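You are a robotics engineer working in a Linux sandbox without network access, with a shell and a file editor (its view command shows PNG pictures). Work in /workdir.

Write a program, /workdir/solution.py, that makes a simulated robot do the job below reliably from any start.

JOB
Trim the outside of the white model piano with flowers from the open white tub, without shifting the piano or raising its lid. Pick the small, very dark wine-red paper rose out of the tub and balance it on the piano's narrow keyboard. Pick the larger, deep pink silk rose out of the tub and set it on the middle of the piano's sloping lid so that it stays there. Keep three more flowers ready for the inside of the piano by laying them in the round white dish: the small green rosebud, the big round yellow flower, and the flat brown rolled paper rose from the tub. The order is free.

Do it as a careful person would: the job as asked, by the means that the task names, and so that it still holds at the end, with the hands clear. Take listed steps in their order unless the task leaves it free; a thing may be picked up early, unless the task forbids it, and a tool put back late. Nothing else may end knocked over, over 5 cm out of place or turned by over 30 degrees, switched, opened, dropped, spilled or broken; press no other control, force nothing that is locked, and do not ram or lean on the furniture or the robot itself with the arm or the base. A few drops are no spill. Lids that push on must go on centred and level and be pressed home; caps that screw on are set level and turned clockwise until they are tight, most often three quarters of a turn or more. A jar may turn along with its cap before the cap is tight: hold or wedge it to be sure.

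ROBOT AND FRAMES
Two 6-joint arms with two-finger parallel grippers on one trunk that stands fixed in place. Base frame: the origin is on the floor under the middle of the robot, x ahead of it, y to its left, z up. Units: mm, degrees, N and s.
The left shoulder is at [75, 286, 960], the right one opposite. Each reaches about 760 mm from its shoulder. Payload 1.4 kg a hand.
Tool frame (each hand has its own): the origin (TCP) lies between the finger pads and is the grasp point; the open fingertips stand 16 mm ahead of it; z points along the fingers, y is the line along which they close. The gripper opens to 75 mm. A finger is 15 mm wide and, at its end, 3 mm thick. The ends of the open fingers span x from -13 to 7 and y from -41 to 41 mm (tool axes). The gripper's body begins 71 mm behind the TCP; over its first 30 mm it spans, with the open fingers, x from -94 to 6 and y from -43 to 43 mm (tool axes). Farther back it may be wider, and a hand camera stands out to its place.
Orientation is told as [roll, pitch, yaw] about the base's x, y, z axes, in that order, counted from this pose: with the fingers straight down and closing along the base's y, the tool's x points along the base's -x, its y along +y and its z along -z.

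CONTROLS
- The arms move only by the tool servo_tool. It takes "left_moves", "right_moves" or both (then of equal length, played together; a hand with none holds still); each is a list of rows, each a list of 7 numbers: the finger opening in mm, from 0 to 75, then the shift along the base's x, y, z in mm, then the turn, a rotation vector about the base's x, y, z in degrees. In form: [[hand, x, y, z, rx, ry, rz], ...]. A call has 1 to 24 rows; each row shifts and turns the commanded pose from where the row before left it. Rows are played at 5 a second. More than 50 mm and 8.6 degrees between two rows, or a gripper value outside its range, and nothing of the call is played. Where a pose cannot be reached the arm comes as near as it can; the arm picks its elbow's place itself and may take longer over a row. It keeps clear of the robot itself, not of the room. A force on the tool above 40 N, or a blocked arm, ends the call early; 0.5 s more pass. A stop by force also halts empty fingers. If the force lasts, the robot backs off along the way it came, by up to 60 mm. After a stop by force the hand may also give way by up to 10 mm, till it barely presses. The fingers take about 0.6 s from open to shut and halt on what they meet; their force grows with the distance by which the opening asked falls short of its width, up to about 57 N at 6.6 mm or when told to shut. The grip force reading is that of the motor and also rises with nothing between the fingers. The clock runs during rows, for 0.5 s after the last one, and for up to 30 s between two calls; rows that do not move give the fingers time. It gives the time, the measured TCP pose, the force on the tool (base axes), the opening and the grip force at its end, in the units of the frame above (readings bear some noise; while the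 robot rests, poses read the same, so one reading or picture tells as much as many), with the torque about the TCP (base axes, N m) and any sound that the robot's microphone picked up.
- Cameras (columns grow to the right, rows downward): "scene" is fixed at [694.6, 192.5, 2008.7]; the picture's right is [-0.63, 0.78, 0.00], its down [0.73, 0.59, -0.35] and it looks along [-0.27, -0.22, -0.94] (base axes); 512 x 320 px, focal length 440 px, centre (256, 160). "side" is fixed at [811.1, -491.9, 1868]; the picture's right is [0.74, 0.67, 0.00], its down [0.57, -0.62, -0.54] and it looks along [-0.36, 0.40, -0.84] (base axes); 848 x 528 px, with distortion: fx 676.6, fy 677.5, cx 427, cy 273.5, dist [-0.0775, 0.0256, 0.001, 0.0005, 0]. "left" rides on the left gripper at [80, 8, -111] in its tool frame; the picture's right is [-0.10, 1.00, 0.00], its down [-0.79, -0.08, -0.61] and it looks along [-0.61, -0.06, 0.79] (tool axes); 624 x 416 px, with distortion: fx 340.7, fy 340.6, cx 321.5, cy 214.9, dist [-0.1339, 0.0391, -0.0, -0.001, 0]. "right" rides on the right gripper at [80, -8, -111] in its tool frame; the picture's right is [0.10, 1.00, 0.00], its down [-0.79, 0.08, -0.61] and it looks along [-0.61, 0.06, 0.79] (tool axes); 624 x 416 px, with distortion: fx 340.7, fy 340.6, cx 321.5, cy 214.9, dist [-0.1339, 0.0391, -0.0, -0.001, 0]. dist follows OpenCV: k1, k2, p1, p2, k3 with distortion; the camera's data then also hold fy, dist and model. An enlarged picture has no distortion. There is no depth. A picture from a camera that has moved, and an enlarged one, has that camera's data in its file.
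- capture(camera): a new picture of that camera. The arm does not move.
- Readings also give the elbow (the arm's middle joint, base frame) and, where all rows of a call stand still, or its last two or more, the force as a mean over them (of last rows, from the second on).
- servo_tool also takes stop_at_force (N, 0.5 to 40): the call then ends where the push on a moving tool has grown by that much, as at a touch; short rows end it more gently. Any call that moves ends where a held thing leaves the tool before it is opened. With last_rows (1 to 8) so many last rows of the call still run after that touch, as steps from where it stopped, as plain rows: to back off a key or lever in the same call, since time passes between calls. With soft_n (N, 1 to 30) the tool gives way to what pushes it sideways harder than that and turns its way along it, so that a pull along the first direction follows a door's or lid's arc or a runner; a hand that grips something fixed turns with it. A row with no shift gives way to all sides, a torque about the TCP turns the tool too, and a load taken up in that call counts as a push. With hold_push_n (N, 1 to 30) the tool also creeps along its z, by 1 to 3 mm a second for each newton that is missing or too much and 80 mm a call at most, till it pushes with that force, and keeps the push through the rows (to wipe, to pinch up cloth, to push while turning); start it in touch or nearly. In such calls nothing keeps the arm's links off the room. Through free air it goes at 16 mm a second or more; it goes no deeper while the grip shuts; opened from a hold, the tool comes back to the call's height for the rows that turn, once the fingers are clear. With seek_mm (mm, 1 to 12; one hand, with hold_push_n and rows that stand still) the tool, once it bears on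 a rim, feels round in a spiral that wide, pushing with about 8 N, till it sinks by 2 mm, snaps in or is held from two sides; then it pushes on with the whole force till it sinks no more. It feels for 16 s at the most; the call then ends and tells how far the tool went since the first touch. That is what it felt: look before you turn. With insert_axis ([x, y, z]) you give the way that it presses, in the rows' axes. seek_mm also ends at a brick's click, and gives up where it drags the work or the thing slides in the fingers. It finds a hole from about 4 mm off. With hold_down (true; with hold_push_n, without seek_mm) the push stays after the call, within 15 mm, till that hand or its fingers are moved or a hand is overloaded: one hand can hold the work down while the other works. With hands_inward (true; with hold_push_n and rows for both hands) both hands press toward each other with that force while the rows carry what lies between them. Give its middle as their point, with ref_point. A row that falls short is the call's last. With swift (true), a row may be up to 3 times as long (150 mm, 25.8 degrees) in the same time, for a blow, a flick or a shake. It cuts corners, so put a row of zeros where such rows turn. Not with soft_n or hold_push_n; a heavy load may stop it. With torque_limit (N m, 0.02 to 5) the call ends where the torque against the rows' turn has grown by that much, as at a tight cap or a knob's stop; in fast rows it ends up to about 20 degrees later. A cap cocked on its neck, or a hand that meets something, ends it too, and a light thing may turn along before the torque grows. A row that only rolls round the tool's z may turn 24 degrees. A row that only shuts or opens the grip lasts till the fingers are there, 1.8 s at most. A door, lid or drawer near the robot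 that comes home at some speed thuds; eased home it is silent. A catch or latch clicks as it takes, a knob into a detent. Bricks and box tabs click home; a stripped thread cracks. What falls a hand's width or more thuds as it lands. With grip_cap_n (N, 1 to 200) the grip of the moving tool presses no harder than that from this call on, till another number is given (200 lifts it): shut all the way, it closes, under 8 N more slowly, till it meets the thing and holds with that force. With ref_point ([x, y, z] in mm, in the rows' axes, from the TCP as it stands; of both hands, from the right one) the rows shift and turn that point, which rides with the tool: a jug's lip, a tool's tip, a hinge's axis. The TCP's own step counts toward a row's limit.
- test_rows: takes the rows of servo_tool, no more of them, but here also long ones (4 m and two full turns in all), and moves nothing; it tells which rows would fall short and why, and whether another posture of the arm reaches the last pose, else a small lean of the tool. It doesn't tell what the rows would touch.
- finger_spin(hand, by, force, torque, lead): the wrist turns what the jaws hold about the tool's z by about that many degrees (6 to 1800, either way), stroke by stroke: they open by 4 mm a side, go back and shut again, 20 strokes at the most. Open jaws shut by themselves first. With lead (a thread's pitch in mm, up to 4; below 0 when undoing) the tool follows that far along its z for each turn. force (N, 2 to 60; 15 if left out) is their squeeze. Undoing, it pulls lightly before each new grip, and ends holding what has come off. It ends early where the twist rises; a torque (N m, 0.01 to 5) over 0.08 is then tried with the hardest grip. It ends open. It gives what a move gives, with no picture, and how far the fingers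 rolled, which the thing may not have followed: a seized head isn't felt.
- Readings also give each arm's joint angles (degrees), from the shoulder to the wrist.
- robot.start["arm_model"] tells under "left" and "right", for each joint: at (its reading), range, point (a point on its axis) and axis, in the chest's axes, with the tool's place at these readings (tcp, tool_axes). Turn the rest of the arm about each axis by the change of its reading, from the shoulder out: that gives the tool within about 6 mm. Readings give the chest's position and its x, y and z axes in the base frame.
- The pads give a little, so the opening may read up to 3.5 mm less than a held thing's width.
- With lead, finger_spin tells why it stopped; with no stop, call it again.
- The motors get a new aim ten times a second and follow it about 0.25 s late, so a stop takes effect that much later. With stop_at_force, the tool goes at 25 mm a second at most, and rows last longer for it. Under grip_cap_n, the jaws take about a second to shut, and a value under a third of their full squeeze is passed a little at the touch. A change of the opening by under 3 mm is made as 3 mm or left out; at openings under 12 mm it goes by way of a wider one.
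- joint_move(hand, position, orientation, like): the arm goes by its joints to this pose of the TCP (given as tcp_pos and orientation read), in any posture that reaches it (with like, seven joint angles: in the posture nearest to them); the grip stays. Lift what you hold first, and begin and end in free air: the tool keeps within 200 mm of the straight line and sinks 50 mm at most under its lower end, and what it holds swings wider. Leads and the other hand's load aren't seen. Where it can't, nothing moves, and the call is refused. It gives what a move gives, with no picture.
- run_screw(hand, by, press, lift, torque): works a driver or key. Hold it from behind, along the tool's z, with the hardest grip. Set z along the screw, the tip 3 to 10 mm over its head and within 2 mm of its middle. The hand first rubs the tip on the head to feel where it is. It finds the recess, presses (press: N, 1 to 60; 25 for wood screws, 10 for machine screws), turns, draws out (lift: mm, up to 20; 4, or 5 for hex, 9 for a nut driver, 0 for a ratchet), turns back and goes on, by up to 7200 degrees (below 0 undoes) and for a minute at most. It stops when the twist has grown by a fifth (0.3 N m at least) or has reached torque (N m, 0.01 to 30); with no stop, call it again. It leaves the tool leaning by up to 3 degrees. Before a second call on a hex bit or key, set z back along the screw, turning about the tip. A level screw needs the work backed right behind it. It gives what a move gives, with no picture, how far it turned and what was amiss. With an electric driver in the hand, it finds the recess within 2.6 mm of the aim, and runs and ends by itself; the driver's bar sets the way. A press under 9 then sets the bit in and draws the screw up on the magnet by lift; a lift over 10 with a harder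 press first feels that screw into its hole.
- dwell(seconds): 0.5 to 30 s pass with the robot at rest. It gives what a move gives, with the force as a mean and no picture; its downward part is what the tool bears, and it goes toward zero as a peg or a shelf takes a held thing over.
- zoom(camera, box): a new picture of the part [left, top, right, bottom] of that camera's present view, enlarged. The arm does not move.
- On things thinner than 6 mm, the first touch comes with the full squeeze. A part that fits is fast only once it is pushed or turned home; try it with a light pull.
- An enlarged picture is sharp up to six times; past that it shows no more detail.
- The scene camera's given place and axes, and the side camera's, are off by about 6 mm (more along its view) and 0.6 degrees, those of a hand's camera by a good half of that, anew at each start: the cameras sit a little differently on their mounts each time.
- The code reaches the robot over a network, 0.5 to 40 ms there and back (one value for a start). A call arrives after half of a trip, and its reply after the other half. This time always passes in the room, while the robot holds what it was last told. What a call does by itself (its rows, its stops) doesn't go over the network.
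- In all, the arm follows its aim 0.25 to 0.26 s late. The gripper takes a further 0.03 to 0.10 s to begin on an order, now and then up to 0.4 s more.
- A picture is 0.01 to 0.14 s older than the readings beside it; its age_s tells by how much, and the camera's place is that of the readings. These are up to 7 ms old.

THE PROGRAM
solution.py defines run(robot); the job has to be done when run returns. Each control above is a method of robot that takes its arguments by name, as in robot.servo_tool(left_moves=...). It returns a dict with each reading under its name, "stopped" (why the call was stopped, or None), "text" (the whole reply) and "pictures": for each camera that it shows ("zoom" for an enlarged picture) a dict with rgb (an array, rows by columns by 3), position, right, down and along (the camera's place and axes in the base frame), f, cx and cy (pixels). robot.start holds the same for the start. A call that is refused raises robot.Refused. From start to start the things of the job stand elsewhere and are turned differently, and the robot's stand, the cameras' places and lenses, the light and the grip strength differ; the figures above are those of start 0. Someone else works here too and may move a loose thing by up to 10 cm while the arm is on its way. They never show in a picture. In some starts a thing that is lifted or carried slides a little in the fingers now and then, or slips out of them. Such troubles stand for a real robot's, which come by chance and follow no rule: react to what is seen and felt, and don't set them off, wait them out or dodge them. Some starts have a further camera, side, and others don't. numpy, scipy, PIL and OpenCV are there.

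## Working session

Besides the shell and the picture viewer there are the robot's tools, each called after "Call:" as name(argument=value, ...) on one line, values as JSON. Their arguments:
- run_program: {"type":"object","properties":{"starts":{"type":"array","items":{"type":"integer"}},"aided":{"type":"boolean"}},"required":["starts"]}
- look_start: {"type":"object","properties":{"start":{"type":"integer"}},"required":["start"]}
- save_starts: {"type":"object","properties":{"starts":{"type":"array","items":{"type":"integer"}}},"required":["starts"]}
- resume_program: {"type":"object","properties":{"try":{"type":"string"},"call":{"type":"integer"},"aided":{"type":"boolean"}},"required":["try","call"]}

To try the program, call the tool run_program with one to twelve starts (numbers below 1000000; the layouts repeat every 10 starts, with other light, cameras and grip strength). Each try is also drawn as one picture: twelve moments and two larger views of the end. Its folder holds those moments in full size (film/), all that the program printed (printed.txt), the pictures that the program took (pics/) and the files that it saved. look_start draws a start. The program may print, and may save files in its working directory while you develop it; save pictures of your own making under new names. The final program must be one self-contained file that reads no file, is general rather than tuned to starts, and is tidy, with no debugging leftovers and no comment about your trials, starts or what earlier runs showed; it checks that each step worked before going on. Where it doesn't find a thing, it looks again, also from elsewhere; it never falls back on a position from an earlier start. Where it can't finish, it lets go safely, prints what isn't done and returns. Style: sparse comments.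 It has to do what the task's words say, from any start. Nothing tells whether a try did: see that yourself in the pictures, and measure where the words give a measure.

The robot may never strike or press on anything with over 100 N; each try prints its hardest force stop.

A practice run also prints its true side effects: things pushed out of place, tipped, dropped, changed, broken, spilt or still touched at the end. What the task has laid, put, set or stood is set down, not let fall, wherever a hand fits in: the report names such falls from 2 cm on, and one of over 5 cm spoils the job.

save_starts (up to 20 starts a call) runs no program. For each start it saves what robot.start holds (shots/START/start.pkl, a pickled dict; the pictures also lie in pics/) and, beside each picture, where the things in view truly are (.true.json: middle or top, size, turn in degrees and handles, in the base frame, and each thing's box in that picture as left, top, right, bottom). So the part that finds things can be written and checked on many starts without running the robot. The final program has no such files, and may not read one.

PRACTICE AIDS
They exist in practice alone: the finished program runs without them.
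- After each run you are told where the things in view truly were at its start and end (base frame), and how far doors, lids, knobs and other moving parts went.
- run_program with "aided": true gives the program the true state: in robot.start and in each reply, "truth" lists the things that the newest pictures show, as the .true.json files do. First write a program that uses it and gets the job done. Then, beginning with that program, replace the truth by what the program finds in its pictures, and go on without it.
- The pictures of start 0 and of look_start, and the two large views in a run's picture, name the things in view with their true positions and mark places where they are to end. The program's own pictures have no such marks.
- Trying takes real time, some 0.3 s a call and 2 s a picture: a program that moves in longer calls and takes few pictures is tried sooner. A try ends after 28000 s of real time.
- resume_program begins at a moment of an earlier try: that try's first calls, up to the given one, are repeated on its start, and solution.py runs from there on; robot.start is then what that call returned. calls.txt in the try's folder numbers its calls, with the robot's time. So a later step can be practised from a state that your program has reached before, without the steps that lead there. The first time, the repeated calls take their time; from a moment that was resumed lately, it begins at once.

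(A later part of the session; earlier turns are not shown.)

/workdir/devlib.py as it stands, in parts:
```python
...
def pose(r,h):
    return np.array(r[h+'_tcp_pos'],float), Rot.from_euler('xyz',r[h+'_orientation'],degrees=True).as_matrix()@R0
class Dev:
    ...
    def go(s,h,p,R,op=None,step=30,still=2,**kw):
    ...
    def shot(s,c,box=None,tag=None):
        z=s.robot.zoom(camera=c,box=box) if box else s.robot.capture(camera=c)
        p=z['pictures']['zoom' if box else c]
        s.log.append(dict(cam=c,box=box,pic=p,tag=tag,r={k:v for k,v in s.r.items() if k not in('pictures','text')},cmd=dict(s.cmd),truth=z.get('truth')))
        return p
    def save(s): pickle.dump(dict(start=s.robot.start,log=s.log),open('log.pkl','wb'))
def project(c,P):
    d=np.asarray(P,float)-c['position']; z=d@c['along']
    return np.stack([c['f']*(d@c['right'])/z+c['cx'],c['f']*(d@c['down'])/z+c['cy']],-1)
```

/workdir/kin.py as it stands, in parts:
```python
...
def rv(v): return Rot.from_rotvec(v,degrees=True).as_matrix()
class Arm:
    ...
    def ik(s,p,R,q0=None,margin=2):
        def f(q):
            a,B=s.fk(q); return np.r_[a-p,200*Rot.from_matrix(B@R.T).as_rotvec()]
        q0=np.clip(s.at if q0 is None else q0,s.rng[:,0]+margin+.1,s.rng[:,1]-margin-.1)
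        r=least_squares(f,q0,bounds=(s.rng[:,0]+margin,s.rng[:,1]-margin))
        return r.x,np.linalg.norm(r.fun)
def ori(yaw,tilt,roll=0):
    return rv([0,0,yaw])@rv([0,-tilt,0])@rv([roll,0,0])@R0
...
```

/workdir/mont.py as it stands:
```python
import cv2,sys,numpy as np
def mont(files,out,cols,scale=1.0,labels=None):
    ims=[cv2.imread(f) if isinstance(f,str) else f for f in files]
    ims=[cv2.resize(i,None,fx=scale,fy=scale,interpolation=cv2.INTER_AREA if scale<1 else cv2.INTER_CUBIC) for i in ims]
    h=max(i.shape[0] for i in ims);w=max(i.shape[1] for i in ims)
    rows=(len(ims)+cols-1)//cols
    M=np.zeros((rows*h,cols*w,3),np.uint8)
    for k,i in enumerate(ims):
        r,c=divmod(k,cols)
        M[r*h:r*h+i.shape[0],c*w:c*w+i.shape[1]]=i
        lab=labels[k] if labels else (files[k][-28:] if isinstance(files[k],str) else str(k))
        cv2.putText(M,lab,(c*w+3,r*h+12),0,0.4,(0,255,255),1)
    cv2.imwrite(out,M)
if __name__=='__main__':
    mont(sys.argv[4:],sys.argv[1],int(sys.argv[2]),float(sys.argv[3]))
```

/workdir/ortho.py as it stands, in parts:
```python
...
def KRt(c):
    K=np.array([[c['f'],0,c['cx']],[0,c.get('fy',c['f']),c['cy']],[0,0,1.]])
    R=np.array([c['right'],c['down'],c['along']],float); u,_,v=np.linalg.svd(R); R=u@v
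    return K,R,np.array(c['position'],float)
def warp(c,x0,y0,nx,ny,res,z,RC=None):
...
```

View /workdir/v/a.png

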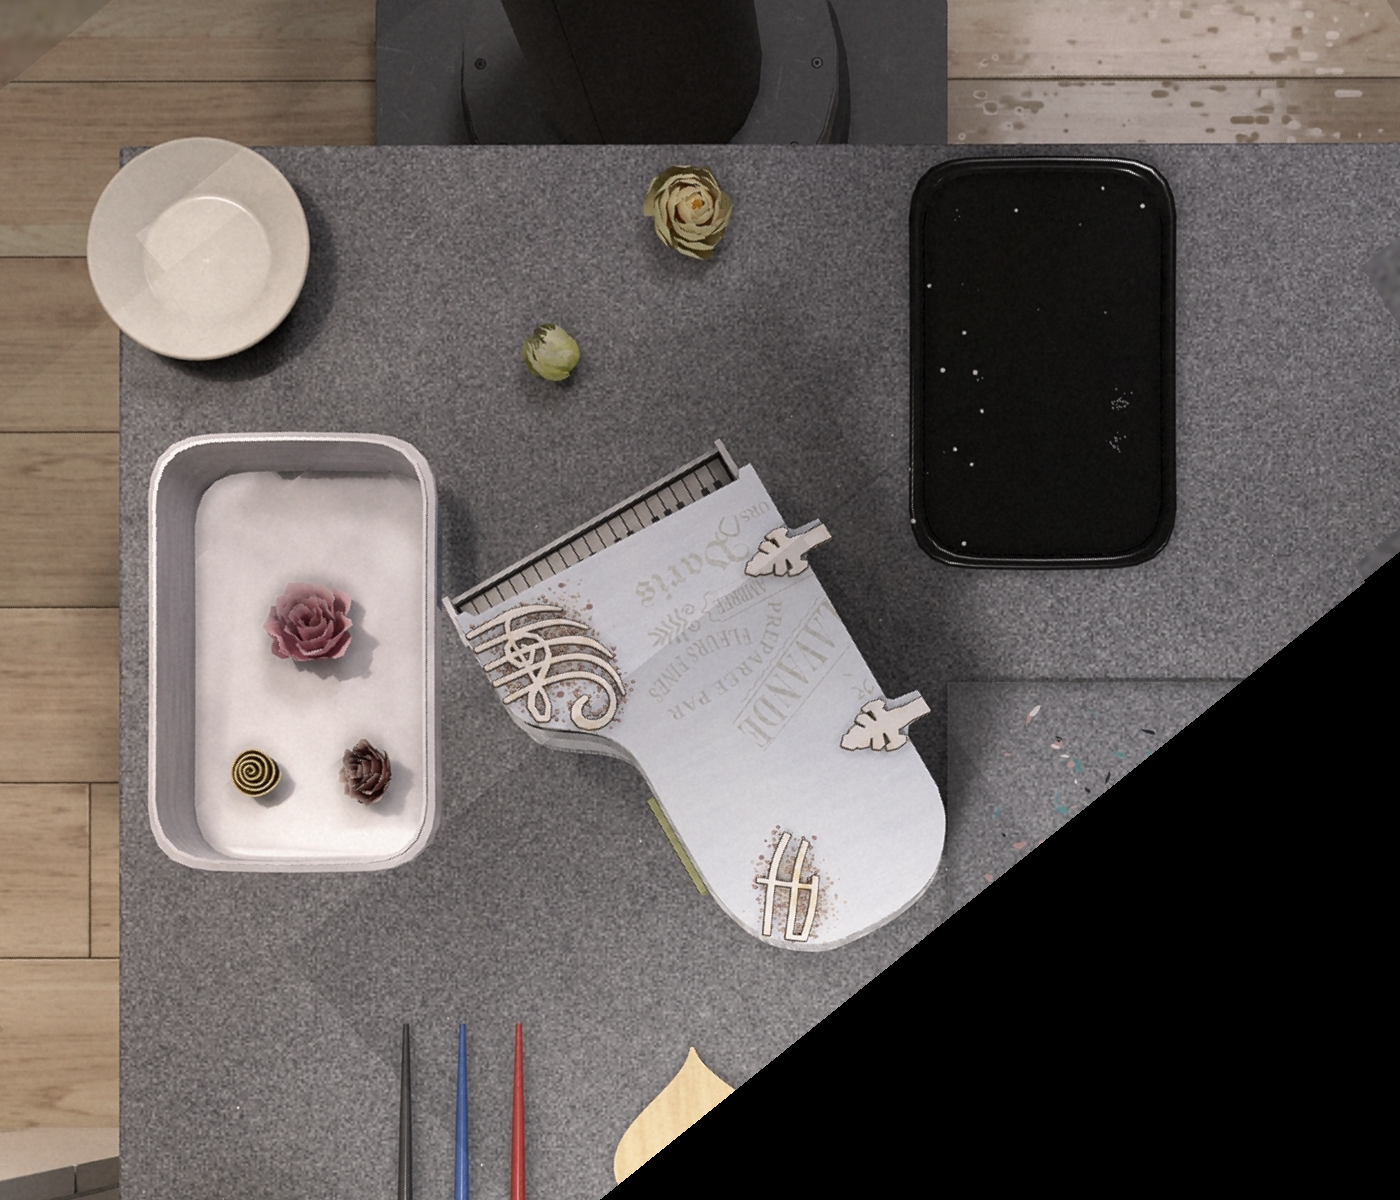

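View /workdir/v/b.png

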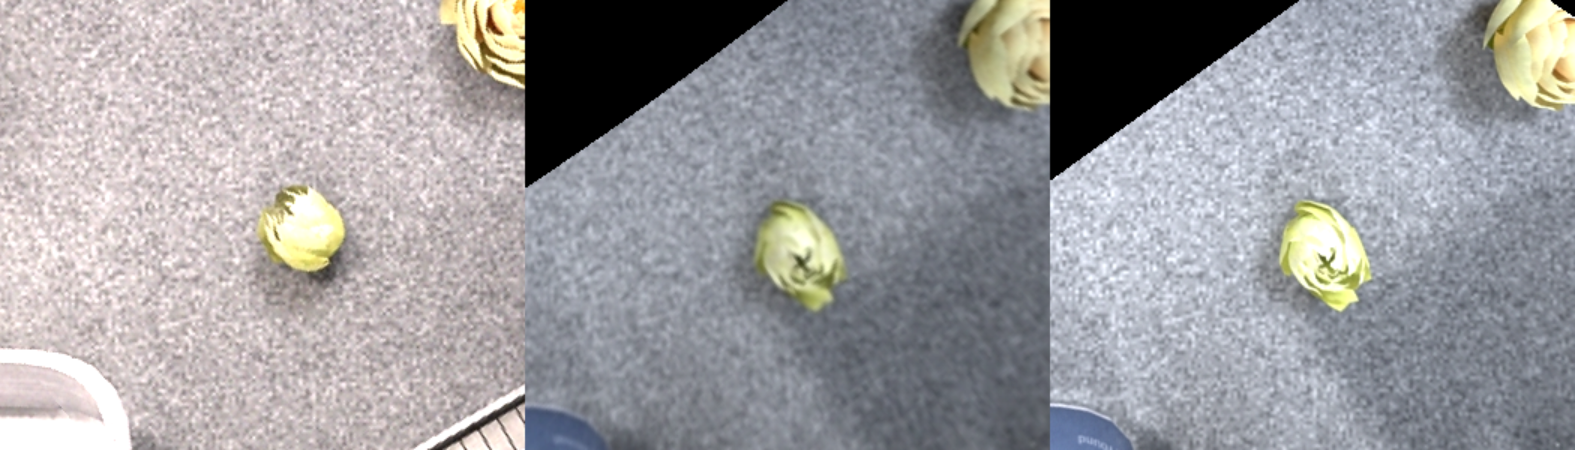

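```bash
cd /workdir; cat > reg.py <<'E'
import numpy as np,cv2,pickle,time
from ortho import *
from scipy.spatial.transform import Rotation as Rot
from scipy.optimize import least_squares
RES=.5;X0,Y0,NX,NY=200,-300,1400,1600
def band(g,ok,s1=1.2,s2=4.):
    g=np.log(g.astype('f4').mean(2)+8); w=ok.astype('f4')
    a=cv2.GaussianBlur(g*w,(0,0),s1)/(cv2.GaussianBlur(w,(0,0),s1)+1e-6)
    b=cv2.GaussianBlur(g*w,(0,0),s2)/(cv2.GaussianBlur(w,(0,0),s2)+1e-6)
    d=(a-b)*w
    return (d/(np.sqrt(cv2.GaussianBlur(d*d,(0,0),5))+.003)).astype('f4')
def build(pics):
    M=np.zeros((NX,NY),'f4');W=np.zeros((NX,NY),'f4')
    for p in pics:
        w,ok=warp(p,X0,Y0,NX,NY,RES,760)
        M+=band(w,ok)*ok;W+=ok
    return M/np.maximum(W,1),W>0
def proj(c,R,C,P):
    Q=(P-C)@R.T
    return c['f']*Q[:,:2]/Q[:,2:]
def register(c,M,Mok,RC=None,rads=(50,8,3),verbose=False):
    K,R,C=KRt(c)
    if RC is not None: R,C=RC
    for rad in rads:
        w,ok=warp(c,X0,Y0,NX,NY,RES,760,(R,C)); B=band(w,ok)
        h=20;A=[];Bm=[];S=[]
        for i in range(h+rad,NX-h-rad,24):
            for j in range(h+rad,NY-h-rad,24):
                if not(ok[i-h,j-h] and ok[i+h,j+h] and ok[i-h,j+h] and ok[i+h,j-h] and Mok[i,j]): continue
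                P=np.array([X0+RES*i,Y0+RES*j,760.])
                d=np.linalg.norm(P-C)
                if d*d/(C[2]-760)/c['f']>2.5: continue
                r=cv2.matchTemplate(M[i-h-rad:i+h+rad,j-h-rad:j+h+rad],B[i-h:i+h,j-h:j+h],cv2.TM_CCOEFF_NORMED)
                _,s,_,(b,a)=cv2.minMaxLoc(r)
                if s<.4 or not(0<a<2*rad and 0<b<2*rad): continue
                da=.5*(r[a-1,b]-r[a+1,b])/(r[a-1,b]-2*s+r[a+1,b]);db=.5*(r[a,b-1]-r[a,b+1])/(r[a,b-1]-2*s+r[a,b+1])
                A.append(P);Bm.append(P+RES*np.array([a-rad+da,b-rad+db,0]));S.append(s)
        if len(A)<8: return None
        A=np.array(A);Bm=np.array(Bm)
        H,inl=cv2.findHomography(A[:,:2],Bm[:,:2],cv2.RANSAC,1.0 if rad>10 else .5)
        inl=inl.ravel()>0
        if inl.sum()<8: return None
        A=A[inl];Bm=Bm[inl];rays=(A-C)@R.T
        def f(x):
            d=rays@(R@Rot.from_rotvec(x[:3]).as_matrix().T); c0=C+x[3:]
            return ((c0+d*((760-c0[2])/d[:,2:]))-Bm)[:,:2].ravel()
        r=least_squares(f,np.zeros(6),loss='soft_l1',f_scale=.2,x_scale=[.005]*3+[1]*3)
        R=R@Rot.from_rotvec(r.x[:3]).as_matrix().T;C=C+r.x[3:]
        if verbose: print(rad,len(S),inl.sum(),np.median(S),r.fun.std())
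    cov=np.linalg.inv(r.jac.T@r.jac)*r.fun.var()
    return R,C,inl.sum(),r.fun.std(),np.median(np.array(S)[inl]),np.sqrt(np.diag(cov))
if __name__=='__main__':
    import sys
    from devlib import pose
    run=sys.argv[1]
    L=pickle.load(open(run+'/log.pkl','rb'))['log']
    M,Mok=build([e['pic'] for e in L if e['tag']=='map' and e['box']])
    out={}
    np.set_printoptions(precision=1,suppress=True)
    for i,e in enumerate(L):
        if e['tag'] not in('cal','calz'): continue
        c=e['pic'];t=time.time()
        r=register(c,M,Mok)
        if r is None: print(i,'fail');continue
        K,R,C=KRt(c);p,T=pose(e['r'],e['cam'])
        D=r[0].T@R
        dp=r[1]+D@(p-C)-p; dr=Rot.from_matrix(D).as_rotvec(degrees=True)
        out[i]=r
        if e['tag']=='cal' or i<24: print(i,e['cam'],p,'n',r[2],'rms %.2f ncc %.2f'%r[3:5],'dp',dp,'dr',dr,'tool',T.T@dr,'sd %.2f'%r[5][3:].max())
    pickle.dump(out,open(run+'/reg.pkl','wb'))
E
time python3 reg.py runs/003_start0
```

```text
16 right [ 296.6 -202.4  949.1] n 254 rms 0.12 ncc 0.81 dp [ 0.  11.5  1.5] dr [ 1.1 -1.3  1. ] tool [-1.1 -1.3 -1. ] sd 0.09
17 right [ 296.6 -202.4  949.1] n 63 rms 0.09 ncc 0.90 dp [-0.  12.2  1. ] dr [ 1.  -1.4  0.9] tool [-1.  -1.4 -0.9] sd 0.29
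18 right [ 327.6 -104.1  901.8] n 314 rms 0.10 ncc 0.87 dp [-0.2 12.8  1. ] dr [ 1.3 -1.   0.9] tool [-1.3 -1.  -1. ] sd 0.05
19 right [ 327.6 -104.1  901.8] n 129 rms 0.07 ncc 0.97 dp [-0.1 13.3  0.7] dr [ 1.1 -1.   0.9] tool [-1.1 -1.  -0.9] sd 0.12
20 right [332.4 -99.7 854.5] n 264 rms 0.09 ncc 0.90 dp [-0.  12.8  0.9] dr [ 1.3 -1.   1. ] tool [-1.3 -1.  -1. ] sd 0.04
21 right [332.4 -99.7 854.5] n 85 rms 0.05 ncc 0.98 dp [ 0.  13.2  0.7] dr [ 1.1 -1.   0.9] tool [-1.1 -1.  -0.9] sd 0.10
22 right [350.5  -0.7 852.8] n 266 rms 0.11 ncc 0.91 dp [ 0.1 12.1  0.2] dr [ 1.1 -0.6  1. ] tool [-0.8 -1.1 -0.9] sd 0.04
23 right [350.5  -0.7 852.8] n 133 rms 0.05 ncc 0.98 dp [ 0.2 12.3  0.1] dr [ 1.  -0.6  0.9] tool [-0.7 -1.  -0.9] sd 0.05
24 right [350.9  -0.8 896. ] n 267 rms 0.09 ncc 0.89 dp [-1.  12.2  0.6] dr [ 0.9 -0.6  1.1] tool [-0.7 -0.9 -1. ] sd 0.05
26 right [382.2  48.  864.7] n 201 rms 0.09 ncc 0.91 dp [-0.1 10.9  0.9] dr [ 0.6 -0.9  1.1] tool [-0.4 -1.1 -1. ] sd 0.04
28 right [382.1  47.6 921.7] n 169 rms 0.11 ncc 0.89 dp [-0.7 11.6  0.8] dr [ 0.6 -0.8  1.1] tool [-0.4 -1.  -1. ] sd 0.06
30 right [429.3  20.  933. ] n 119 rms 0.09 ncc 0.73 dp [-2.1 12.7  1.7] dr [ 0.6 -0.9  1.4] tool [-0.7 -1.1 -1.2] sd 0.07
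32 right [466.   40.3 903.3] n 81 rms 0.09 ncc 0.70 dp [-2.1 12.6  1.6] dr [ 0.5 -0.9  1.4] tool [-0.7 -1.  -1.3] sd 0.07
34 right [481.6  46.9 878. ] n 78 rms 0.10 ncc 0.72 dp [-1.6 12.6  1.3] dr [ 0.5 -0.9  1.4] tool [-0.6 -1.  -1.2] sd 0.07
36 right [484.2  46.  915.3] n 61 rms 0.10 ncc 0.72 dp [-0.3 10.6  1.2] dr [ 0.4 -0.9  1.1] tool [-0.5 -0.9 -1. ] sd 0.09
38 right [499.7 -99.5 912.2] n 60 rms 0.12 ncc 0.66 dp [-0.9 13.1  0.6] dr [ 0.6 -0.9  1.3] tool [-1.1 -0.9 -0.9] sd 0.21
40 right [509.5 -98.9 864.9] n 34 rms 0.16 ncc 0.67 dp [ 0.4 11.7  0.7] dr [ 1.4 -0.4  1.2] tool [-1.7 -0.4 -0.8] sd 0.34
42 right [ 509.4 -100.2  854.8] n 23 rms 0.21 ncc 0.50 dp [ 1.4 14.5 -3.4] dr [-1.3 -1.4  1. ] tool [ 1.1 -0.9 -1.6] sd 0.60
44 right [ 510.4 -100.9  902.6] n 80 rms 0.10 ncc 0.68 dp [ 0.2 12.7  0.2] dr [ 0.8 -0.8  1. ] tool [-1.3 -0.5 -0.5] sd 0.13
46 right [570.9 -99.  907.3] n 176 rms 0.11 ncc 0.71 dp [-0.4 12.8  1.4] dr [ 0.3 -0.9  1.4] tool [-1.  -0.9 -1. ] sd 0.09
48 right [585.8 -77.7 864.9] n 147 rms 0.10 ncc 0.70 dp [ 1.1 10.1  0.7] dr [ 0.4 -0.9  1.1] tool [-0.8 -0.9 -0.7] sd 0.08
50 right [ 582.1 -128.6  851.8] n 77 rms 0.12 ncc 0.65 dp [ 0.1 11.9  0.5] dr [ 0.3 -1.   1.3] tool [-0.9 -1.  -0.9] sd 0.12
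52 right [ 452.9 -100.7  896.8] n 44 rms 0.18 ncc 0.82 dp [ 2.7 12.1  1. ] dr [0.5 0.5 0.8] tool [-0.7  0.5 -0.6] sd 0.43
54 right [ 333.1 -101.5  896.8] n 306 rms 0.10 ncc 0.88 dp [ 0.3 12.8  0.6] dr [ 1.2 -1.   1. ] tool [-1.2 -1.  -0.9] sd 0.05
56 right [ 331.1 -101.1  901.2] n 245 rms 0.10 ncc 0.81 dp [ 0.7 11.2  0.2] dr [ 1.2 -0.9  0.9] tool [-0.1 -1.5 -0.9] sd 0.05
58 right [329.5 -99.4 897.8] n 217 rms 0.09 ncc 0.92 dp [-1.3 15.3  0.9] dr [ 1.2 -1.1  1.2] tool [-1.6 -0.4 -1.2] sd 0.08
60 right [330.9 -99.3 898.6] n 214 rms 0.09 ncc 0.86 dp [-2.2 13.4  0.8] dr [ 0.8 -0.6  1.1] tool [-1.2 -0.6 -0.7] sd 0.05
62 right [ 329.2 -100.2  900.1] n 337 rms 0.11 ncc 0.82 dp [-1.  12.4  2.3] dr [ 1.  -1.6  1.3] tool [-1.  -1.1 -1.8] sd 0.05
64 right [ 330.  -100.9  901.3] n 318 rms 0.10 ncc 0.88 dp [-0.3 12.8  1.1] dr [ 1.3 -1.   1. ] tool [-1.3 -1.  -1. ] sd 0.05
66 left [297.  201.5 950.4] n 619 rms 0.18 ncc 0.84 dp [ 1.3  6.1 -1. ] dr [-1.5 -2.9 -1.6] tool [ 1.4 -2.9  1.6] sd 0.05
68 left [327.3 102.2 902.1] n 384 rms 0.10 ncc 0.90 dp [ 0.8  4.3 -2.8] dr [-1.9 -2.4 -1.6] tool [ 1.9 -2.4  1.7] sd 0.04
70 left [331.1  99.2 855.1] n 322 rms 0.10 ncc 0.91 dp [ 1.4  4.3 -2.6] dr [-1.9 -2.4 -1.7] tool [ 1.9 -2.4  1.7] sd 0.03
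72 left [350.2   1.1 852.8] n 190 rms 0.07 ncc 0.93 dp [ 1.3  1.6 -4. ] dr [-1.8 -2.  -1.7] tool [ 0.7 -2.6  1.6] sd 0.04
74 left [351.8   0.5 898.1] n 161 rms 0.07 ncc 0.92 dp [ 0.7  0.5 -1.6] dr [-1.4 -2.1 -1.8] tool [ 0.6 -2.6  1.7] sd 0.06
76 left [379.3 -44.7 901.6] n 54 rms 0.09 ncc 0.85 dp [1.1 0.8 0.4] dr [-1.1 -2.4 -1.8] tool [ 0.2 -2.5  1.9] sd 0.12
78 left [382.1  46.6 928. ] n 164 rms 0.10 ncc 0.84 dp [-1.3  0.5  1.7] dr [-1.2 -1.9 -2.1] tool [ 1.9 -1.9  1.4] sd 0.05
80 left [427.6  19.5 933.3] n 105 rms 0.10 ncc 0.76 dp [-2.3  0.9 -0. ] dr [-1.6 -1.4 -2. ] tool [ 2.7 -0.4  0.9] sd 0.07
82 left [467.6  42.  903.3] n 108 rms 0.09 ncc 0.76 dp [-0.8  2.9  0.2] dr [-1.5 -1.7 -1.9] tool [ 2.7 -0.7  1.1] sd 0.06
84 left [480.8  48.1 873.9] n 99 rms 0.10 ncc 0.79 dp [-0.   3.7 -0.6] dr [-1.5 -1.9 -2. ] tool [ 2.7 -0.9  1.3] sd 0.06
86 left [484.   48.3 921.4] n 114 rms 0.12 ncc 0.73 dp [-0.1  4.6 -0.3] dr [-1.3 -1.5 -1.7] tool [ 2.4 -0.7  0.8] sd 0.08
88 left [498.8  98.9 952.9] n 37 rms 0.08 ncc 0.80 dp [1.4 3.3 3.1] dr [-0.6 -2.1 -2.1] tool [ 1.4 -2.1  1.6] sd 0.30
90 fail
92 left [588.2 133.4 942.8] n 10 rms 0.09 ncc 0.56 dp [-1.   8.9 10.6] dr [-0.2 -1.7 -2. ] tool [ 1.3 -1.7  1.5] sd 1.24
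94 fail
96 left [592.9 137.1 953.8] n 54 rms 0.26 ncc 0.64 dp [1.1 9.1 6.3] dr [-0.3 -1.8 -1.7] tool [ 1.8 -1.6  0.8] sd 1.20
97 fail
98 left [505.2 102.6 956.3] n 11 rms 0.46 ncc 0.68 dp [ 2.6 -4.3 -2.1] dr [ 0.3 -2.9 -1.5] tool [-0.5 -2.7  1.9] sd 6.27
100 fail
102 fail
103 fail
104 left [332.4  99.4 896.7] n 371 rms 0.11 ncc 0.89 dp [ 0.2  2.6 -2.9] dr [-1.8 -2.4 -1.9] tool [ 1.8 -2.5  1.9] sd 0.04
106 left [329.4  99.5 896.8] n 361 rms 0.14 ncc 0.79 dp [-1.   3.3 -0.4] dr [-2.  -2.6 -2. ] tool [ 3.2 -0.2  2. ] sd 0.03
108 left [330.7 101.5 900.1] n 313 rms 0.10 ncc 0.85 dp [ 1.1  1.1 -3.5] dr [-1.7 -2.3 -1.6] tool [-0.6 -2.9  1.6] sd 0.04
110 left [330.4 100.8 898.4] n 282 rms 0.11 ncc 0.86 dp [0.1 2.6 2.3] dr [-1.2 -2.  -1.8] tool [ 1.8 -2.   1.1] sd 0.04
112 left [329.2 101.  901.3] n 418 rms 0.14 ncc 0.86 dp [-0.5  0.8 -5.9] dr [-2.4 -1.5 -1.5] tool [ 2.4 -2.   0.8] sd 0.04
114 left [329.9  99.6 897.8] n 369 rms 0.10 ncc 0.89 dp [-0.2  2.4 -3.1] dr [-1.8 -2.4 -1.9] tool [ 1.8 -2.4  1.9] sd 0.04
real	2m46.988s
user	2m33.858s
sys	0m15.609s
```

```bash
cd /workdir; cat > calfit.py <<'E'
import pickle,numpy as np,sys
from devlib import *
from ortho import KRt
np.set_printoptions(precision=2,suppress=True,linewidth=150)
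run=sys.argv[1]
D=pickle.load(open(run+'/log.pkl','rb'));L=D['log'];G=pickle.load(open(run+'/reg.pkl','rb'))
def axes(A,q):
    R=np.eye(3);t=np.zeros(3);ax=[];pt=[]
    for a,p,d in zip(A.ax,A.pt,np.array(q)-A.at):
        ax.append(R@a);pt.append(R@p+t)
        Ri=rv(a*d); t=R@(p-Ri@p)+t; R=R@Ri
    return np.array(ax),np.array(pt),R@A.tcp+t
for h in('right','left'):
    A=Arm(D['start'],h)
    rows=[]
    for i,r in G.items():
        e=L[i]
        if e['cam']!=h or e['tag']!='cal' or r[2]<55 or r[5][3:].max()>.15: continue
        K,R,C=KRt(e['pic']);p,T=pose(e['r'],h);q=np.array(e['r'][h+'_joint angles'])[[0,1,3,4,5,6]]
        Dl=r[0].T@R; dp=r[1]+Dl@(p-C)-p; dr=Rot.from_matrix(Dl).as_rotvec()
        ax,pt,tc=axes(A,q)
        J=np.vstack([np.cross(ax,p-pt).T,ax.T*150])*np.pi/180
        qc,_=A.ik(*e['cmd'][h],q0=q,margin=0);qm,_=A.ik(p,T,q0=q,margin=0)
        F=np.array(e['r'][h+'_ft_force']);Mo=np.array(e['r'][h+'_moment'])
        tau=np.cross(ax,p-pt)@F/1000+ax@Mo
        grav=np.cross(ax,pt[5]-pt)[:,2]/300
        rows.append((i,p,T,J,np.r_[dp,dr*150],qc-qm,tau,grav,np.linalg.norm(tc-p)))
    print(h,'fk err',np.array([r[8] for r in rows]))
    def feats(r,mode):
        i,p,T,J,y,dq,tau,grav,_=r
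        B=[(J,2.)]
        M=np.zeros((6,6));M[:3,:3]=T;M[3:,3:]=T*150*np.pi/180; B.append((M*[3,3,3,.3,.3,.3],1))
        W=np.zeros((6,7));W[:3,:3]=np.eye(3)*10
        for k in range(3): W[:3,3+k]=np.cross(np.eye(3)[k],p-[450,0,760])*np.pi/180*(.6 if k==2 else .1);W[3+k,3+k]=150*np.pi/180*(.6 if k==2 else .1)
        W[:3,6]=(p-[450,0,760])*.007;B.append((W,1))
        if 'g' in mode: B.append(((J*grav)[:,1:4],1))
        if 'b' in mode: B.append((J*np.tanh(dq/.2),.3))
        if 't' in mode: B.append((J*tau,.2))
        return np.hstack([b*s for b,s in B])
    for mode in('','g','gb','gt'):
        X=np.vstack([feats(r,mode) for r in rows]);y=np.concatenate([r[4] for r in rows])
        w=np.linalg.solve(X.T@X/.3**2+np.eye(X.shape[1]),X.T@y/.3**2)
        res=(y-X@w).reshape(-1,6)
        print(h,mode,'rms',res.std(0),'max',abs(res).max(0));print('   ',w[:6]*2,w[6:12]*[3,3,3,.3,.3,.3],w[12:19],w[19:])
        if mode=='g':
            for r,x in zip(rows,res): print('     ',r[0],np.linalg.solve(r[3],x),r[5],r[6][:3])
E
python3 calfit.py runs/003_start0
```

```text
right fk err [0.84 0.33 0.28 0.48 0.42 0.19 0.58 0.37 0.42 0.14 0.53 0.13 0.59 0.14 0.6  0.22 0.49 0.55 0.45 0.49 0.76]
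right  rms [0.74 0.74 0.36 0.29 0.33 0.37] max [1.44 1.67 0.76 0.58 0.64 0.63]
    [ 0.11  0.32 -0.23 -1.32 -0.48 -1.08] [ 3.56  0.28 -2.01 -0.14  0.17 -0.05] [-0.01  0.83  0.03 -0.4  -2.34 -0.32  0.45] []
right g rms [0.68 0.71 0.38 0.19 0.17 0.36] max [1.32 1.71 0.78 0.45 0.34 0.65]
    [ 0.17 -0.29 -0.11 -1.4  -0.65 -1.  ] [ 3.42 -0.24 -0.38  0.05  0.16 -0.05] [ 0.05  0.81  0.05 -0.68 -2.32 -0.29  0.53] [-0.21 -0.06 -1.59]
      16 [-0.06 -0.05 -0.07  0.1  -0.07  0.01] [ 0.18  0.72 -1.03  0.18 -0.06  0.18] [0.11 0.43 1.08]
      18 [-0.08  0.05 -0.09  0.05 -0.03  0.01] [ 0.36  0.92 -0.91 -0.09  0.05  0.36] [0.05 0.39 1.39]
      20 [-0.08 -0.02 -0.   -0.01 -0.03  0.01] [ 0.19  0.52  0.41 -0.3   0.07  0.19] [-0.47 -0.38 -0.47]
      22 [-0.13  0.16 -0.23  0.15 -0.04  0.  ] [ 0.16  0.76 -0.6   0.37  0.03 -0.32] [-0.47  1.    2.09]
      24 [-0.03  0.18 -0.25  0.23  0.01  0.03] [ 0.26 -0.91  0.52 -0.37  0.27  0.19] [ 0.4  -0.77 -2.15]
      26 [-0.09 -0.01 -0.02  0.05  0.15 -0.01] [ 0.31  0.55  0.14 -0.43 -0.24 -0.42] [-0.28  0.36  0.61]
      28 [-0.01  0.14 -0.19  0.15  0.18  0.03] [ 0.34 -0.9  -0.29  0.35 -0.2  -0.29] [-0.46  0.36  0.08]
      30 [ 0.18 -0.1   0.05  0.01  0.03 -0.05] [-0.03  0.73 -0.62  0.43  0.16  0.38] [-0.01  0.82  1.52]
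      32 [ 0.18 -0.13  0.09  0.03  0.   -0.08] [-0.24  0.68 -0.36 -0.5   0.16 -0.14] [0.29 0.81 2.11]
      34 [ 0.17 -0.09  0.04  0.04  0.1  -0.06] [-0.16  1.44 -1.01  0.23 -0.28 -0.1 ] [-0.16  0.24  1.44]
      36 [-0.11 -0.01 -0.01  0.04  0.02 -0.06] [ 0.17 -0.8   0.53 -0.35 -0.04 -0.25] [-0.98 -1.21 -2.02]
      44 [-0.13 -0.1   0.36 -0.36 -0.11  0.04] [ 0.14  0.64 -0.58  0.5   0.13  0.3 ] [-0.34  0.75  1.57]
      46 [ 0.1  -0.05  0.1  -0.16 -0.06 -0.06] [-0.09  0.5   0.57 -0.46 -0.13 -0.17] [ 0.23 -0.73 -0.57]
      48 [-0.2  -0.04  0.16 -0.22 -0.01 -0.09] [ 0.38  0.45  0.17 -0.28  0.02  0.49] [-0.41  0.03  0.92]
      50 [ 0.05 -0.06  0.29 -0.29 -0.03 -0.  ] [ 0.05 -0.81 -0.11 -0.08 -0.14 -0.04] [-0.14  0.75  0.36]
      54 [-0.09  0.11 -0.11 -0.01  0.04 -0.  ] [ 0.32 -0.95  0.59 -0.07 -0.32  0.22] [-0.44 -0.1  -0.81]
      56 [-0.01  0.03  0.01  0.01 -0.02  0.16] [ 0.27  0.11  0.14 -0.13 -0.08 -0.33] [-0.23 -0.23 -0.46]
      58 [ 0.22 -0.07  0.19 -0.15  0.1   0.02] [-0.15 -0.7   0.39 -0.28  0.01  0.35] [ 0.09 -0.08 -0.3 ]
      60 [ 0.06  0.02  0.01  0.06 -0.07  0.14] [ 0.16 -0.68  0.54 -0.31  0.26 -0.25] [-0.29 -0.16 -1.1 ]
      62 [ 0.17 -0.12  0.03  0.    0.11 -0.02] [-0.13  0.17 -0.14 -0.03 -0.23  0.  ] [0.31 0.42 1.26]
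      64 [-0.07 -0.01 -0.04  0.04 -0.05 -0.01] [ 0.24  0.55 -0.45  0.34  0.32  0.44] [0.16 0.11 1.  ]
right gb rms [0.26 0.33 0.28 0.21 0.13 0.12] max [0.53 0.83 0.85 0.45 0.37 0.26]
    [ 0.08 -0.39  0.37 -1.45 -0.64 -1.19] [ 3.06  0.6  -2.1   0.    0.13 -0.04] [ 0.03  0.88 -0.1  -0.42 -2.09 -0.34  0.73] [-0.28  0.35 -1.36 -0.65 -0.1  -0.    0.03 -0.16 -0.01]
right gt rms [0.55 0.52 0.3  0.2  0.18 0.31] max [1.08 1.21 0.81 0.48 0.35 0.5 ]
    [ 0.24 -0.3  -0.13 -1.37 -0.59 -0.96] [ 3.26 -0.27 -0.97  0.02  0.18 -0.05] [ 0.04  0.81 -0.03 -0.61 -2.14 -0.28  0.64] [-0.24 -0.01 -1.42  1.19  0.27 -0.29  0.32  0.07 -0.2 ]
left fk err [0.53 0.48 0.24 0.67 0.4  0.44 0.46 0.6  0.58 0.65 0.13 0.22 0.28 0.34 0.33 0.26]
left  rms [0.6  0.71 0.43 0.28 0.37 0.47] max [1.25 1.12 0.86 0.64 0.79 0.75]
    [-0.47  0.58 -0.43 -3.32 -0.72 -2.3 ] [-0.04  1.12 -1.42 -0.06  0.37  0.03] [-1.14  0.88 -0.11  3.71 -3.97  0.07  0.69] []
left g rms [0.57 0.73 0.44 0.23 0.26 0.47] max [1.19 1.27 0.89 0.48 0.5  0.73]
    [-0.38 -0.09 -0.08 -3.14 -0.68 -2.19] [-0.09  1.21 -0.63 -0.04  0.41  0.03] [-1.04  0.85 -0.19  3.74 -4.01  0.04  0.79] [-0.3   0.34 -1.27]
      66 [-0.11 -0.06 -0.08  0.14 -0.14  0.11] [ 0.25  0.34 -0.38 -0.37  0.35  0.45] [-0.1   0.46  1.22]
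      68 [-0.16 -0.18  0.27 -0.14  0.01  0.03] [ 0.3   0.38 -0.18 -0.68  0.54  0.4 ] [0.17 0.61 1.64]
      70 [-0.15 -0.12  0.09 -0.05 -0.    0.03] [ 0.23  0.68  0.27 -0.35  0.57  0.33] [-0.11 -0.69 -0.7 ]
      72 [-0.1  -0.01  0.18 -0.17  0.14  0.09] [ 0.25  0.93 -0.9   0.54  0.23 -0.33] [0.13 1.33 1.95]
      74 [-0.02  0.13 -0.   -0.09  0.18  0.07] [ 0.31 -0.62  0.53 -0.26  0.25  0.18] [-0.07 -0.4  -1.14]
      78 [ 0.14  0.14 -0.16  0.04 -0.09 -0.11] [ 0.03 -0.64  0.39  0.58  0.57  0.39] [ 0.28 -0.01 -1.19]
      80 [ 0.04 -0.03 -0.05  0.02 -0.14 -0.24] [-0.14  0.61 -0.25 -0.17  0.28  0.22] [0.16 0.93 1.82]
      82 [ 0.02  0.04 -0.25  0.23 -0.14 -0.13] [-0.03  0.71 -0.51 -0.49 -0.25 -0.49] [-0.39  0.68  1.46]
      84 [ 0.03  0.04 -0.17  0.14 -0.12 -0.13] [-0.15  1.11 -1.15  0.11 -0.42 -0.51] [-0.03  0.    0.56]
      86 [-0.2   0.14 -0.24  0.19 -0.17 -0.14] [ 0.37 -1.3   0.5  -0.16  0.54  0.25] [-0.2   0.17 -0.14]
      104 [ 0.2  -0.05  0.09 -0.08  0.14  0.08] [-0.03 -1.07  0.75 -0.05 -0.23  0.47] [ 0.27 -0.34 -1.29]
      106 [-0.    0.02 -0.11  0.18  0.09 -0.16] [-0.21 -0.85  0.37 -0.21 -0.14  0.49] [ 0.23 -0.06 -1.15]
      108 [ 0.08 -0.13  0.23 -0.11  0.08  0.34] [ 0.29  0.17 -0.21  0.16 -0.08 -0.41] [-0.12 -0.03  0.09]
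      110 [-0.24  0.09 -0.13 -0.02 -0.1  -0.18] [ 0.22 -0.62  0.46 -0.47  0.18  0.21] [-0.   -0.36 -1.18]
      112 [ 0.07  0.    0.   -0.26 -0.03 -0.01] [-0.21  0.44 -0.42  0.08 -0.48  0.19] [-0.01  0.51  1.52]
      114 [ 0.23 -0.07  0.16 -0.11  0.1   0.14] [-0.24 -0.6   0.31 -0.2  -0.4  -0.24] [ 0.06 -0.57 -2.05]
left gb rms [0.44 0.37 0.38 0.22 0.25 0.25] max [0.95 0.89 0.79 0.48 0.45 0.61]
    [-0.29 -0.45  0.08 -3.23 -0.69 -2.09] [-1.11  0.36 -0.48 -0.02  0.43  0.04] [-1.08  0.95 -0.16  4.08 -4.17 -0.    0.58] [-0.49  0.28 -1.04 -0.64 -0.17 -0.08 -0.17 -0.06 -0.06]
left gt rms [0.55 0.72 0.44 0.23 0.26 0.45] max [1.15 1.28 0.89 0.53 0.49 0.63]
    [-0.34 -0.31  0.13 -3.03 -0.66 -2.14] [-0.13  1.15 -0.8  -0.03  0.42  0.03] [-1.01  0.86 -0.26  3.61 -4.    0.02  0.7 ] [-0.41  0.6  -1.26  0.88  0.17 -0.18  0.16 -0.37  0.2 ]
```

```bash
cd /workdir; python3 -c "
import pickle
for s in range(20):
    d=pickle.load(open(f'shots/{s}/start.pkl','rb'))['pictures']
    print(s,d['scene']['position'],d['scene']['f'],'dist' in d['scene'],d['side']['position'] if 'side' in d else None,d['right']['f'],d['right']['rgb'].shape,d['left']['f'])
"
cat >> devlib.py <<'E'
def boxat(c,P,half):
    u,v=project(c,P);H,W=c['rgb'].shape[:2]
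    h=half*c['f']/np.linalg.norm(c['position']-np.array(P));a=W/H
    b=[int(max(0,u-a*h)),int(max(0,v-h)),int(min(W,u+a*h)),int(min(H,v+h))]
    return b if b[2]-b[0]>20 and b[3]-b[1]>20 else None
def mapshots(D):
    D.go('left',[230,450,1000],ori(30,0)); D.go('right',[200,-450,1000],ori(-30,0))
    sc=D.shot('scene',tag='map')
    for x in (300,450,600,750):
        for y in (-130,20,170,320):
            b=boxat(sc,[x,y,760],105)
            if b: D.shot('scene',b,tag='map')
    return sc
E
cat > solution.py <<'E'
import sys; sys.path.insert(0,'/workdir')
from devlib import *
def run(robot):
    D=Dev(robot)
    sc=mapshots(D)
    sd=D.shot('side',tag='cal')
    for P,hf in (([483,47,821],70),([570,100,860],110),([530,-100,790],100),([334,-121,770],70),([370,20,770],70)):
        D.shot('scene',boxat(sc,P,hf),tag='obj'); D.shot('side',boxat(sd,P,hf),tag='obj')
    def at(h,p,yaw,t,roll=0,P=None,hf=60):
        R=ori(yaw,t,roll)
        if D.arm[h].ik(np.array(p,float),R,margin=3)[1]>1: print('skip',p,yaw,t); return
        D.go(h,p,R); c=D.shot(h,tag='cal')
        if P is not None and boxat(c,P,hf): D.shot(h,boxat(c,P,hf),tag='obj')
    K=[483,47,825]
    at('right',[330,-121,900],0,10)
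    for op in (75,50,25,10,0,75):
        D.go('right',[330,-121,830],ori(0,0),op=op,still=4); D.shot('right',tag='cal'); D.shot('right',[208,120,416,259],tag='tips')
    S=sd['position']; v=S-np.array([330,-200,950.]); v/=np.linalg.norm(v)
    print(v)
    az=np.degrees(np.arctan2(v[1],v[0]))+90; el=np.degrees(np.arcsin(v[2]))
    for op,yaw,roll in((30,az,-el),(30,az,0),(30,az-60,0)):
        D.go('right',[330,-121,860],ori(yaw,0,roll),op=op,still=4); D.shot('right',tag='cal'); D.shot('side',boxat(sd,[340,-121,910],110),tag='grip');D.shot('side',boxat(sd,[330,-121,865],45),tag='grip')
    D.op['right']=75
    at('right',[350,-60,900],20,10)
    at('right',[410,5,870],30,25,P=K)
    at('right',[430,20,920],30,15,P=K)
    at('right',[440,-20,930],60,25,P=K)
    at('right',[480,45,960],30,30,P=K)
    D.go('right',[250,-400,1000],ori(-20,0))
    at('left',[400,200,960],0,0)
    at('left',[470,130,950],-30,15,P=K)
    at('left',[483,47,950],30,15,P=K)
    at('left',[500,60,930],30,15,P=K)
    at('left',[500,100,1020],0,15,P=[570,100,870],hf=110)
    at('left',[540,120,1000],0,25,P=[570,100,870],hf=110)
    at('left',[420,120,900],-30,25,P=K)
    D.save()
E
```

```text
0 [ 694.6  192.5 2008.7] 439.6 False [ 811.1 -491.9 1868. ] 340.7 (416, 624, 3) 340.7
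1 [ 578.8   37.6 1674.8] 327.7 False [ 812.  -429.9 1348.9] 340.7 (416, 624, 3) 340.7
2 [ 263.2   49.8 1715.5] 351.9 False [ 577.8 -593.3 1401.6] 340.7 (416, 624, 3) 340.7
3 [ 637.9  102.4 2027.4] 439.6 False [ 752.7 -484.  1400.8] 340.7 (416, 624, 3) 340.7
4 [ 475.1  -63.2 1707.3] 388.1 False [ 581.2 -770.9 1721.6] 340.7 (416, 624, 3) 340.7
5 [ 648.6   23.  1675.6] 370.8 False [ 998.4 -470.9 1733. ] 340.7 (416, 624, 3) 340.7
6 [ 520.1  184.6 1695.7] 374.8 False [ 760.7 -808.  1616.2] 340.7 (416, 624, 3) 340.7
7 [ 770.2   94.6 1997.6] 439.6 False [ 696.1 -444.8 1453.7] 340.7 (416, 624, 3) 340.7
8 [ 172.1  111.  2042.8] 439.6 False [ 613.4 -507.7 1476.7] 340.7 (416, 624, 3) 340.7
9 [ 632.1   30.  1676.3] 332.4 False [ 897.  -593.9 1773.4] 340.7 (416, 624, 3) 340.7
10 [ 422.5  125.5 1714.4] 434.8 False [ 884.  -433.2 1343. ] 340.7 (416, 624, 3) 340.7
11 [ 581.5   99.4 1668. ] 334.5 False [ 590.  -522.3 1445.2] 340.7 (416, 624, 3) 340.7
12 [ 536.9   97.6 2055.5] 439.6 False [ 549.4 -587.  1422.2] 340.7 (416, 624, 3) 340.7
13 [ 784.3  148.4 1974.9] 439.6 False [ 911.2 -733.5 1590.3] 340.7 (416, 624, 3) 340.7
14 [ 520.7 -119.8 1692.7] 439.6 False [ 282.9 -653.1 1844.3] 340.7 (416, 624, 3) 340.7
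15 [ 551.3  108.7 1703.9] 312.0 False [ 949.2 -517.6 1740.1] 340.7 (416, 624, 3) 340.7
16 [ 600.8   28.  1691.1] 325.3 False [ 853.8 -461.6 1321.4] 340.7 (416, 624, 3) 340.7
17 [ 561.5    2.4 1698.6] 386.8 False [ 487.3 -591.4 1379.6] 340.7 (416, 624, 3) 340.7
18 [ 558.8 -202.7 2034. ] 439.6 False [ 797.1 -516.3 1331. ] 340.7 (416, 624, 3) 340.7
19 [ 530.    75.6 1701.6] 380.1 False [ 875.  -596.6 1785.9] 340.7 (416, 624, 3) 340.7
```

Call:
run_program(starts=[2], aided=true)

```text
start 2: the program ran to its end; ended at 55 s after 88 calls; force stops 0; side effects: none; picture: runs/004_start2/film.png
truly, at the start (base frame, mm): wine-red paper rose middle [584.0, -74.0, 775.0], turned -90.0 degrees; piano keyboard top [483.0, 47.0, 821.0], turned -60.0 degrees; pink silk rose middle [510.0, -100.0, 778.0], turned -90.0 degrees; piano lid top top [591.0, 135.0, 873.0], turned -60.0 degrees; green rosebud middle [385.0, -13.0, 773.0], turned 98.0 degrees; trinket dish middle [334.0, -121.0, 772.0], turned -122.0 degrees; yellow ranunculus middle [355.0, 51.0, 775.0], turned 101.0 degrees; rolled paper rose middle [584.0, -127.0, 771.0], turned -90.0 degrees; tall support block middle [520.0, 68.0, 853.0], turned -60.0 degrees; black tub lid middle [380.0, 260.0, 762.0], turned -90.0 degrees; piano lid middle [564.0, 113.0, 873.0], turned to 11.9 degrees (shut 12.0, open 96.0); flower tub middle [530.0, -100.0, 789.0], turned -90.0 degrees; model piano middle [570.0, 100.0, 808.0], turned -60.0 degrees; tall support block middle [625.0, 129.0, 853.0], turned -60.0 degrees; glass mixing mat middle [613.0, 318.0, 762.0], turned -90.0 degrees
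truly, at the end (base frame, mm): wine-red paper rose middle [584.0, -74.0, 775.0], turned -90.0 degrees; piano keyboard top [483.0, 47.0, 821.0], turned -60.0 degrees; pink silk rose middle [510.0, -100.0, 778.0], turned -90.0 degrees; piano lid top top [591.0, 135.0, 873.0], turned -60.0 degrees; green rosebud middle [385.0, -13.0, 773.0], turned 98.0 degrees; trinket dish middle [334.0, -121.0, 772.0], turned -122.0 degrees; yellow ranunculus middle [355.0, 51.0, 775.0], turned 101.0 degrees; rolled paper rose middle [584.0, -127.0, 771.0], turned -90.0 degrees; tall support block middle [520.0, 68.0, 853.0], turned -60.0 degrees; piano lid middle [564.0, 113.0, 873.0], turned to 11.9 degrees (shut 12.0, open 96.0); model piano middle [570.0, 100.0, 808.0], turned -60.0 degrees; black tub lid middle [380.0, 260.0, 762.0], turned -90.0 degrees; tall support block middle [625.0, 129.0, 853.0], turned -60.0 degrees; flower tub middle [530.0, -100.0, 789.0], turned -90.0 degrees; glass mixing mat middle [613.0, 318.0, 762.0], turned -90.0 degrees; large wooden heart middle [759.0, 90.0, 761.0], turned -85.0 degrees
truly, parts that move: piano lid turns from 12 (shut) to 96 (open) degrees: 11.9 at the start, 11.9 to 11.9 on the way, 11.9 at the end
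go left [ 230  450 1000] err [-1.3 -2.1 -1.1] [-0.1  0.2  0. ] F [-1.5, -1.6, -1.9] op 74.9 0.0 None []
go right [ 200 -450 1000] err [-0.2  1.8 -0.5] [-0.2  0.5  0.2] F [-1.2, 2.0, -2.1] op 74.9 0.1 None []
go right [ 330 -121  900] err [-1.  -2.2  2.2] [0.4 0.2 0.2] F [-3.1, -2.5, -0.5] op 74.9 0.0 None []
go right [ 330 -121  830] err [-1.6 -2.3  3. ] [-0.5 -0.2 -0.1] F [-3.8, -0.9, 0.6] op 74.9 0.1 None []
go right [ 330 -121  830] err [-1.6 -2.7  2.5] [-0.3  0.  -0.2] F [-3.9, -1.3, 0.3] op 50.2 0.0 None []
go right [ 330 -121  830] err [-0.6 -2.1  2.3] [-0.3 -0.1 -0.2] F [-3.1, -0.8, 0.4] op 25.1 0.0 None []
go right [ 330 -121  830] err [-0.6 -1.6  2.4] [-0.3 -0.1 -0.1] F [-1.7, -0.8, 0.3] op 9.9 0.1 None []
go right [ 330 -121  830] err [-0.3 -1.8  2.4] [-0.3  0.  -0.2] F [-3.4, -1.0, 0.8] op 0.0 43.3 None []
go right [ 330 -121  830] err [-0.6 -1.2  2.7] [-0.3 -0.1 -0.1] F [-0.8, 0.2, 0.9] op 74.9 0.1 None []
[ 0.382349   -0.60685175  0.69680714]
go right [ 330 -121  860] err [-1.2 -0.6  1.4] [ 0.7  0.1 -0.6] F [-1.2, -3.5, 0.9] op 29.7 0.1 None []
go right [ 330 -121  860] err [ 0.   0.1 -2.1] [-0.7  0.  -0. ] F [3.1, 3.0, 0.0] op 29.7 0.0 None []
go right [ 330 -121  860] err [-0.5  0.1 -1.3] [-0.4  0.4  0.3] F [2.6, 1.4, -0.3] op 29.7 0.1 None []
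go right [350 -60 900] err [-0.4 -0.4  1.6] [ 0.3  0.2 -0.6] F [-2.5, -3.3, -0.3] op 74.9 0.0 None []
go right [410   5 870] err [-2.4 -2.8  2.5] [ 0.3  0.5 -0.5] F [-2.8, -3.7, -0.9] op 74.9 0.0 None []
go right [430  20 920] err [0.1 1.1 4.6] [ 0.2 -0.6 -0.1] F [-6.0, -4.6, -2.2] op 74.9 0.1 None []
go right [440 -20 930] err [ 0.6  0.8 -5.6] [-0.6  0.4 -0.5] F [3.7, 4.4, 1.0] op 74.9 0.1 None []
go right [480  45 960] err [-0.1 -2.2  3.2] [ 0.6 -0.6  0.5] F [-5.8, -6.9, -3.0] op 74.9 0.1 None []
go right [ 250 -400 1000] err [-0.9  0.4  1.6] [-0.  -0.3 -0.2] F [-1.9, 1.5, -2.1] op 74.9 0.0 None []
go left [400 200 960] err [-0.3  1.9  3.1] [-0.2 -0.4  0.1] F [-4.7, 1.8, -2.0] op 74.9 0.1 None []
go left [470 130 950] err [-2.   4.1  2.5] [0.2 0.2 0.6] F [-5.9, 2.0, -2.3] op 74.9 0.0 None []
skip [483, 47, 950] 30 15
skip [500, 60, 930] 30 15
skip [500, 100, 1020] 0 15
go left [ 540  120 1000] err [ 0.2 -1.4  3.6] [-0.3 -0.5 -0.5] F [-3.2, 1.6, -1.6] op 74.9 0.0 None []
go left [420 120 900] err [ 2.1  0.4 -2.8] [0.2 0.5 0.6] F [1.8, -1.2, -0.2] op 74.9 0.0 None []
```

```bash
cd /workdir; (python3 reg.py runs/004_start2 | cut -c1-140) 2>&1 | tail -30; python3 - <<'E'
import pickle,cv2,numpy as np
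from mont import mont
L=pickle.load(open('runs/004_start2/log.pkl','rb'))['log']
g=lambda i:(255*(L[i]['pic']['rgb'][...,::-1]/255.)**.65).astype('u1')
R=[i for i,e in enumerate(L) if e['tag']=='grip']
mont([g(i) for i in R],'v/a.png',2,.8,[str(i) for i in R])
R=[i for i,e in enumerate(L) if e['tag']=='obj' and e['cam'] in('left','right')]+[i for i,e in enumerate(L) if e['tag']=='obj' and e['cam']=='side'][:1]
mont([g(i)[:416,:624] if L[i]['cam']!='side' else cv2.resize(g(i),(624,390)) for i in R],'v/b.png',3,1,[str(i) for i in R])
E
```

```text
Traceback (most recent call last):
  File "/workdir/reg.py", line 65, in <module>
    K,R,C=KRt(c);p,T=pose(e['r'],e['cam'])
                     ~~~~^^^^^^^^^^^^^^^^^
  File "/workdir/devlib.py", line 5, in pose
    return np.array(r[h+'_tcp_pos'],float), Rot.from_euler('xyz',r[h+'_orientation'],degrees=True).as_matrix()@R0
                    ~^^^^^^^^^^^^^^
KeyError: 'side_tcp_pos'
```

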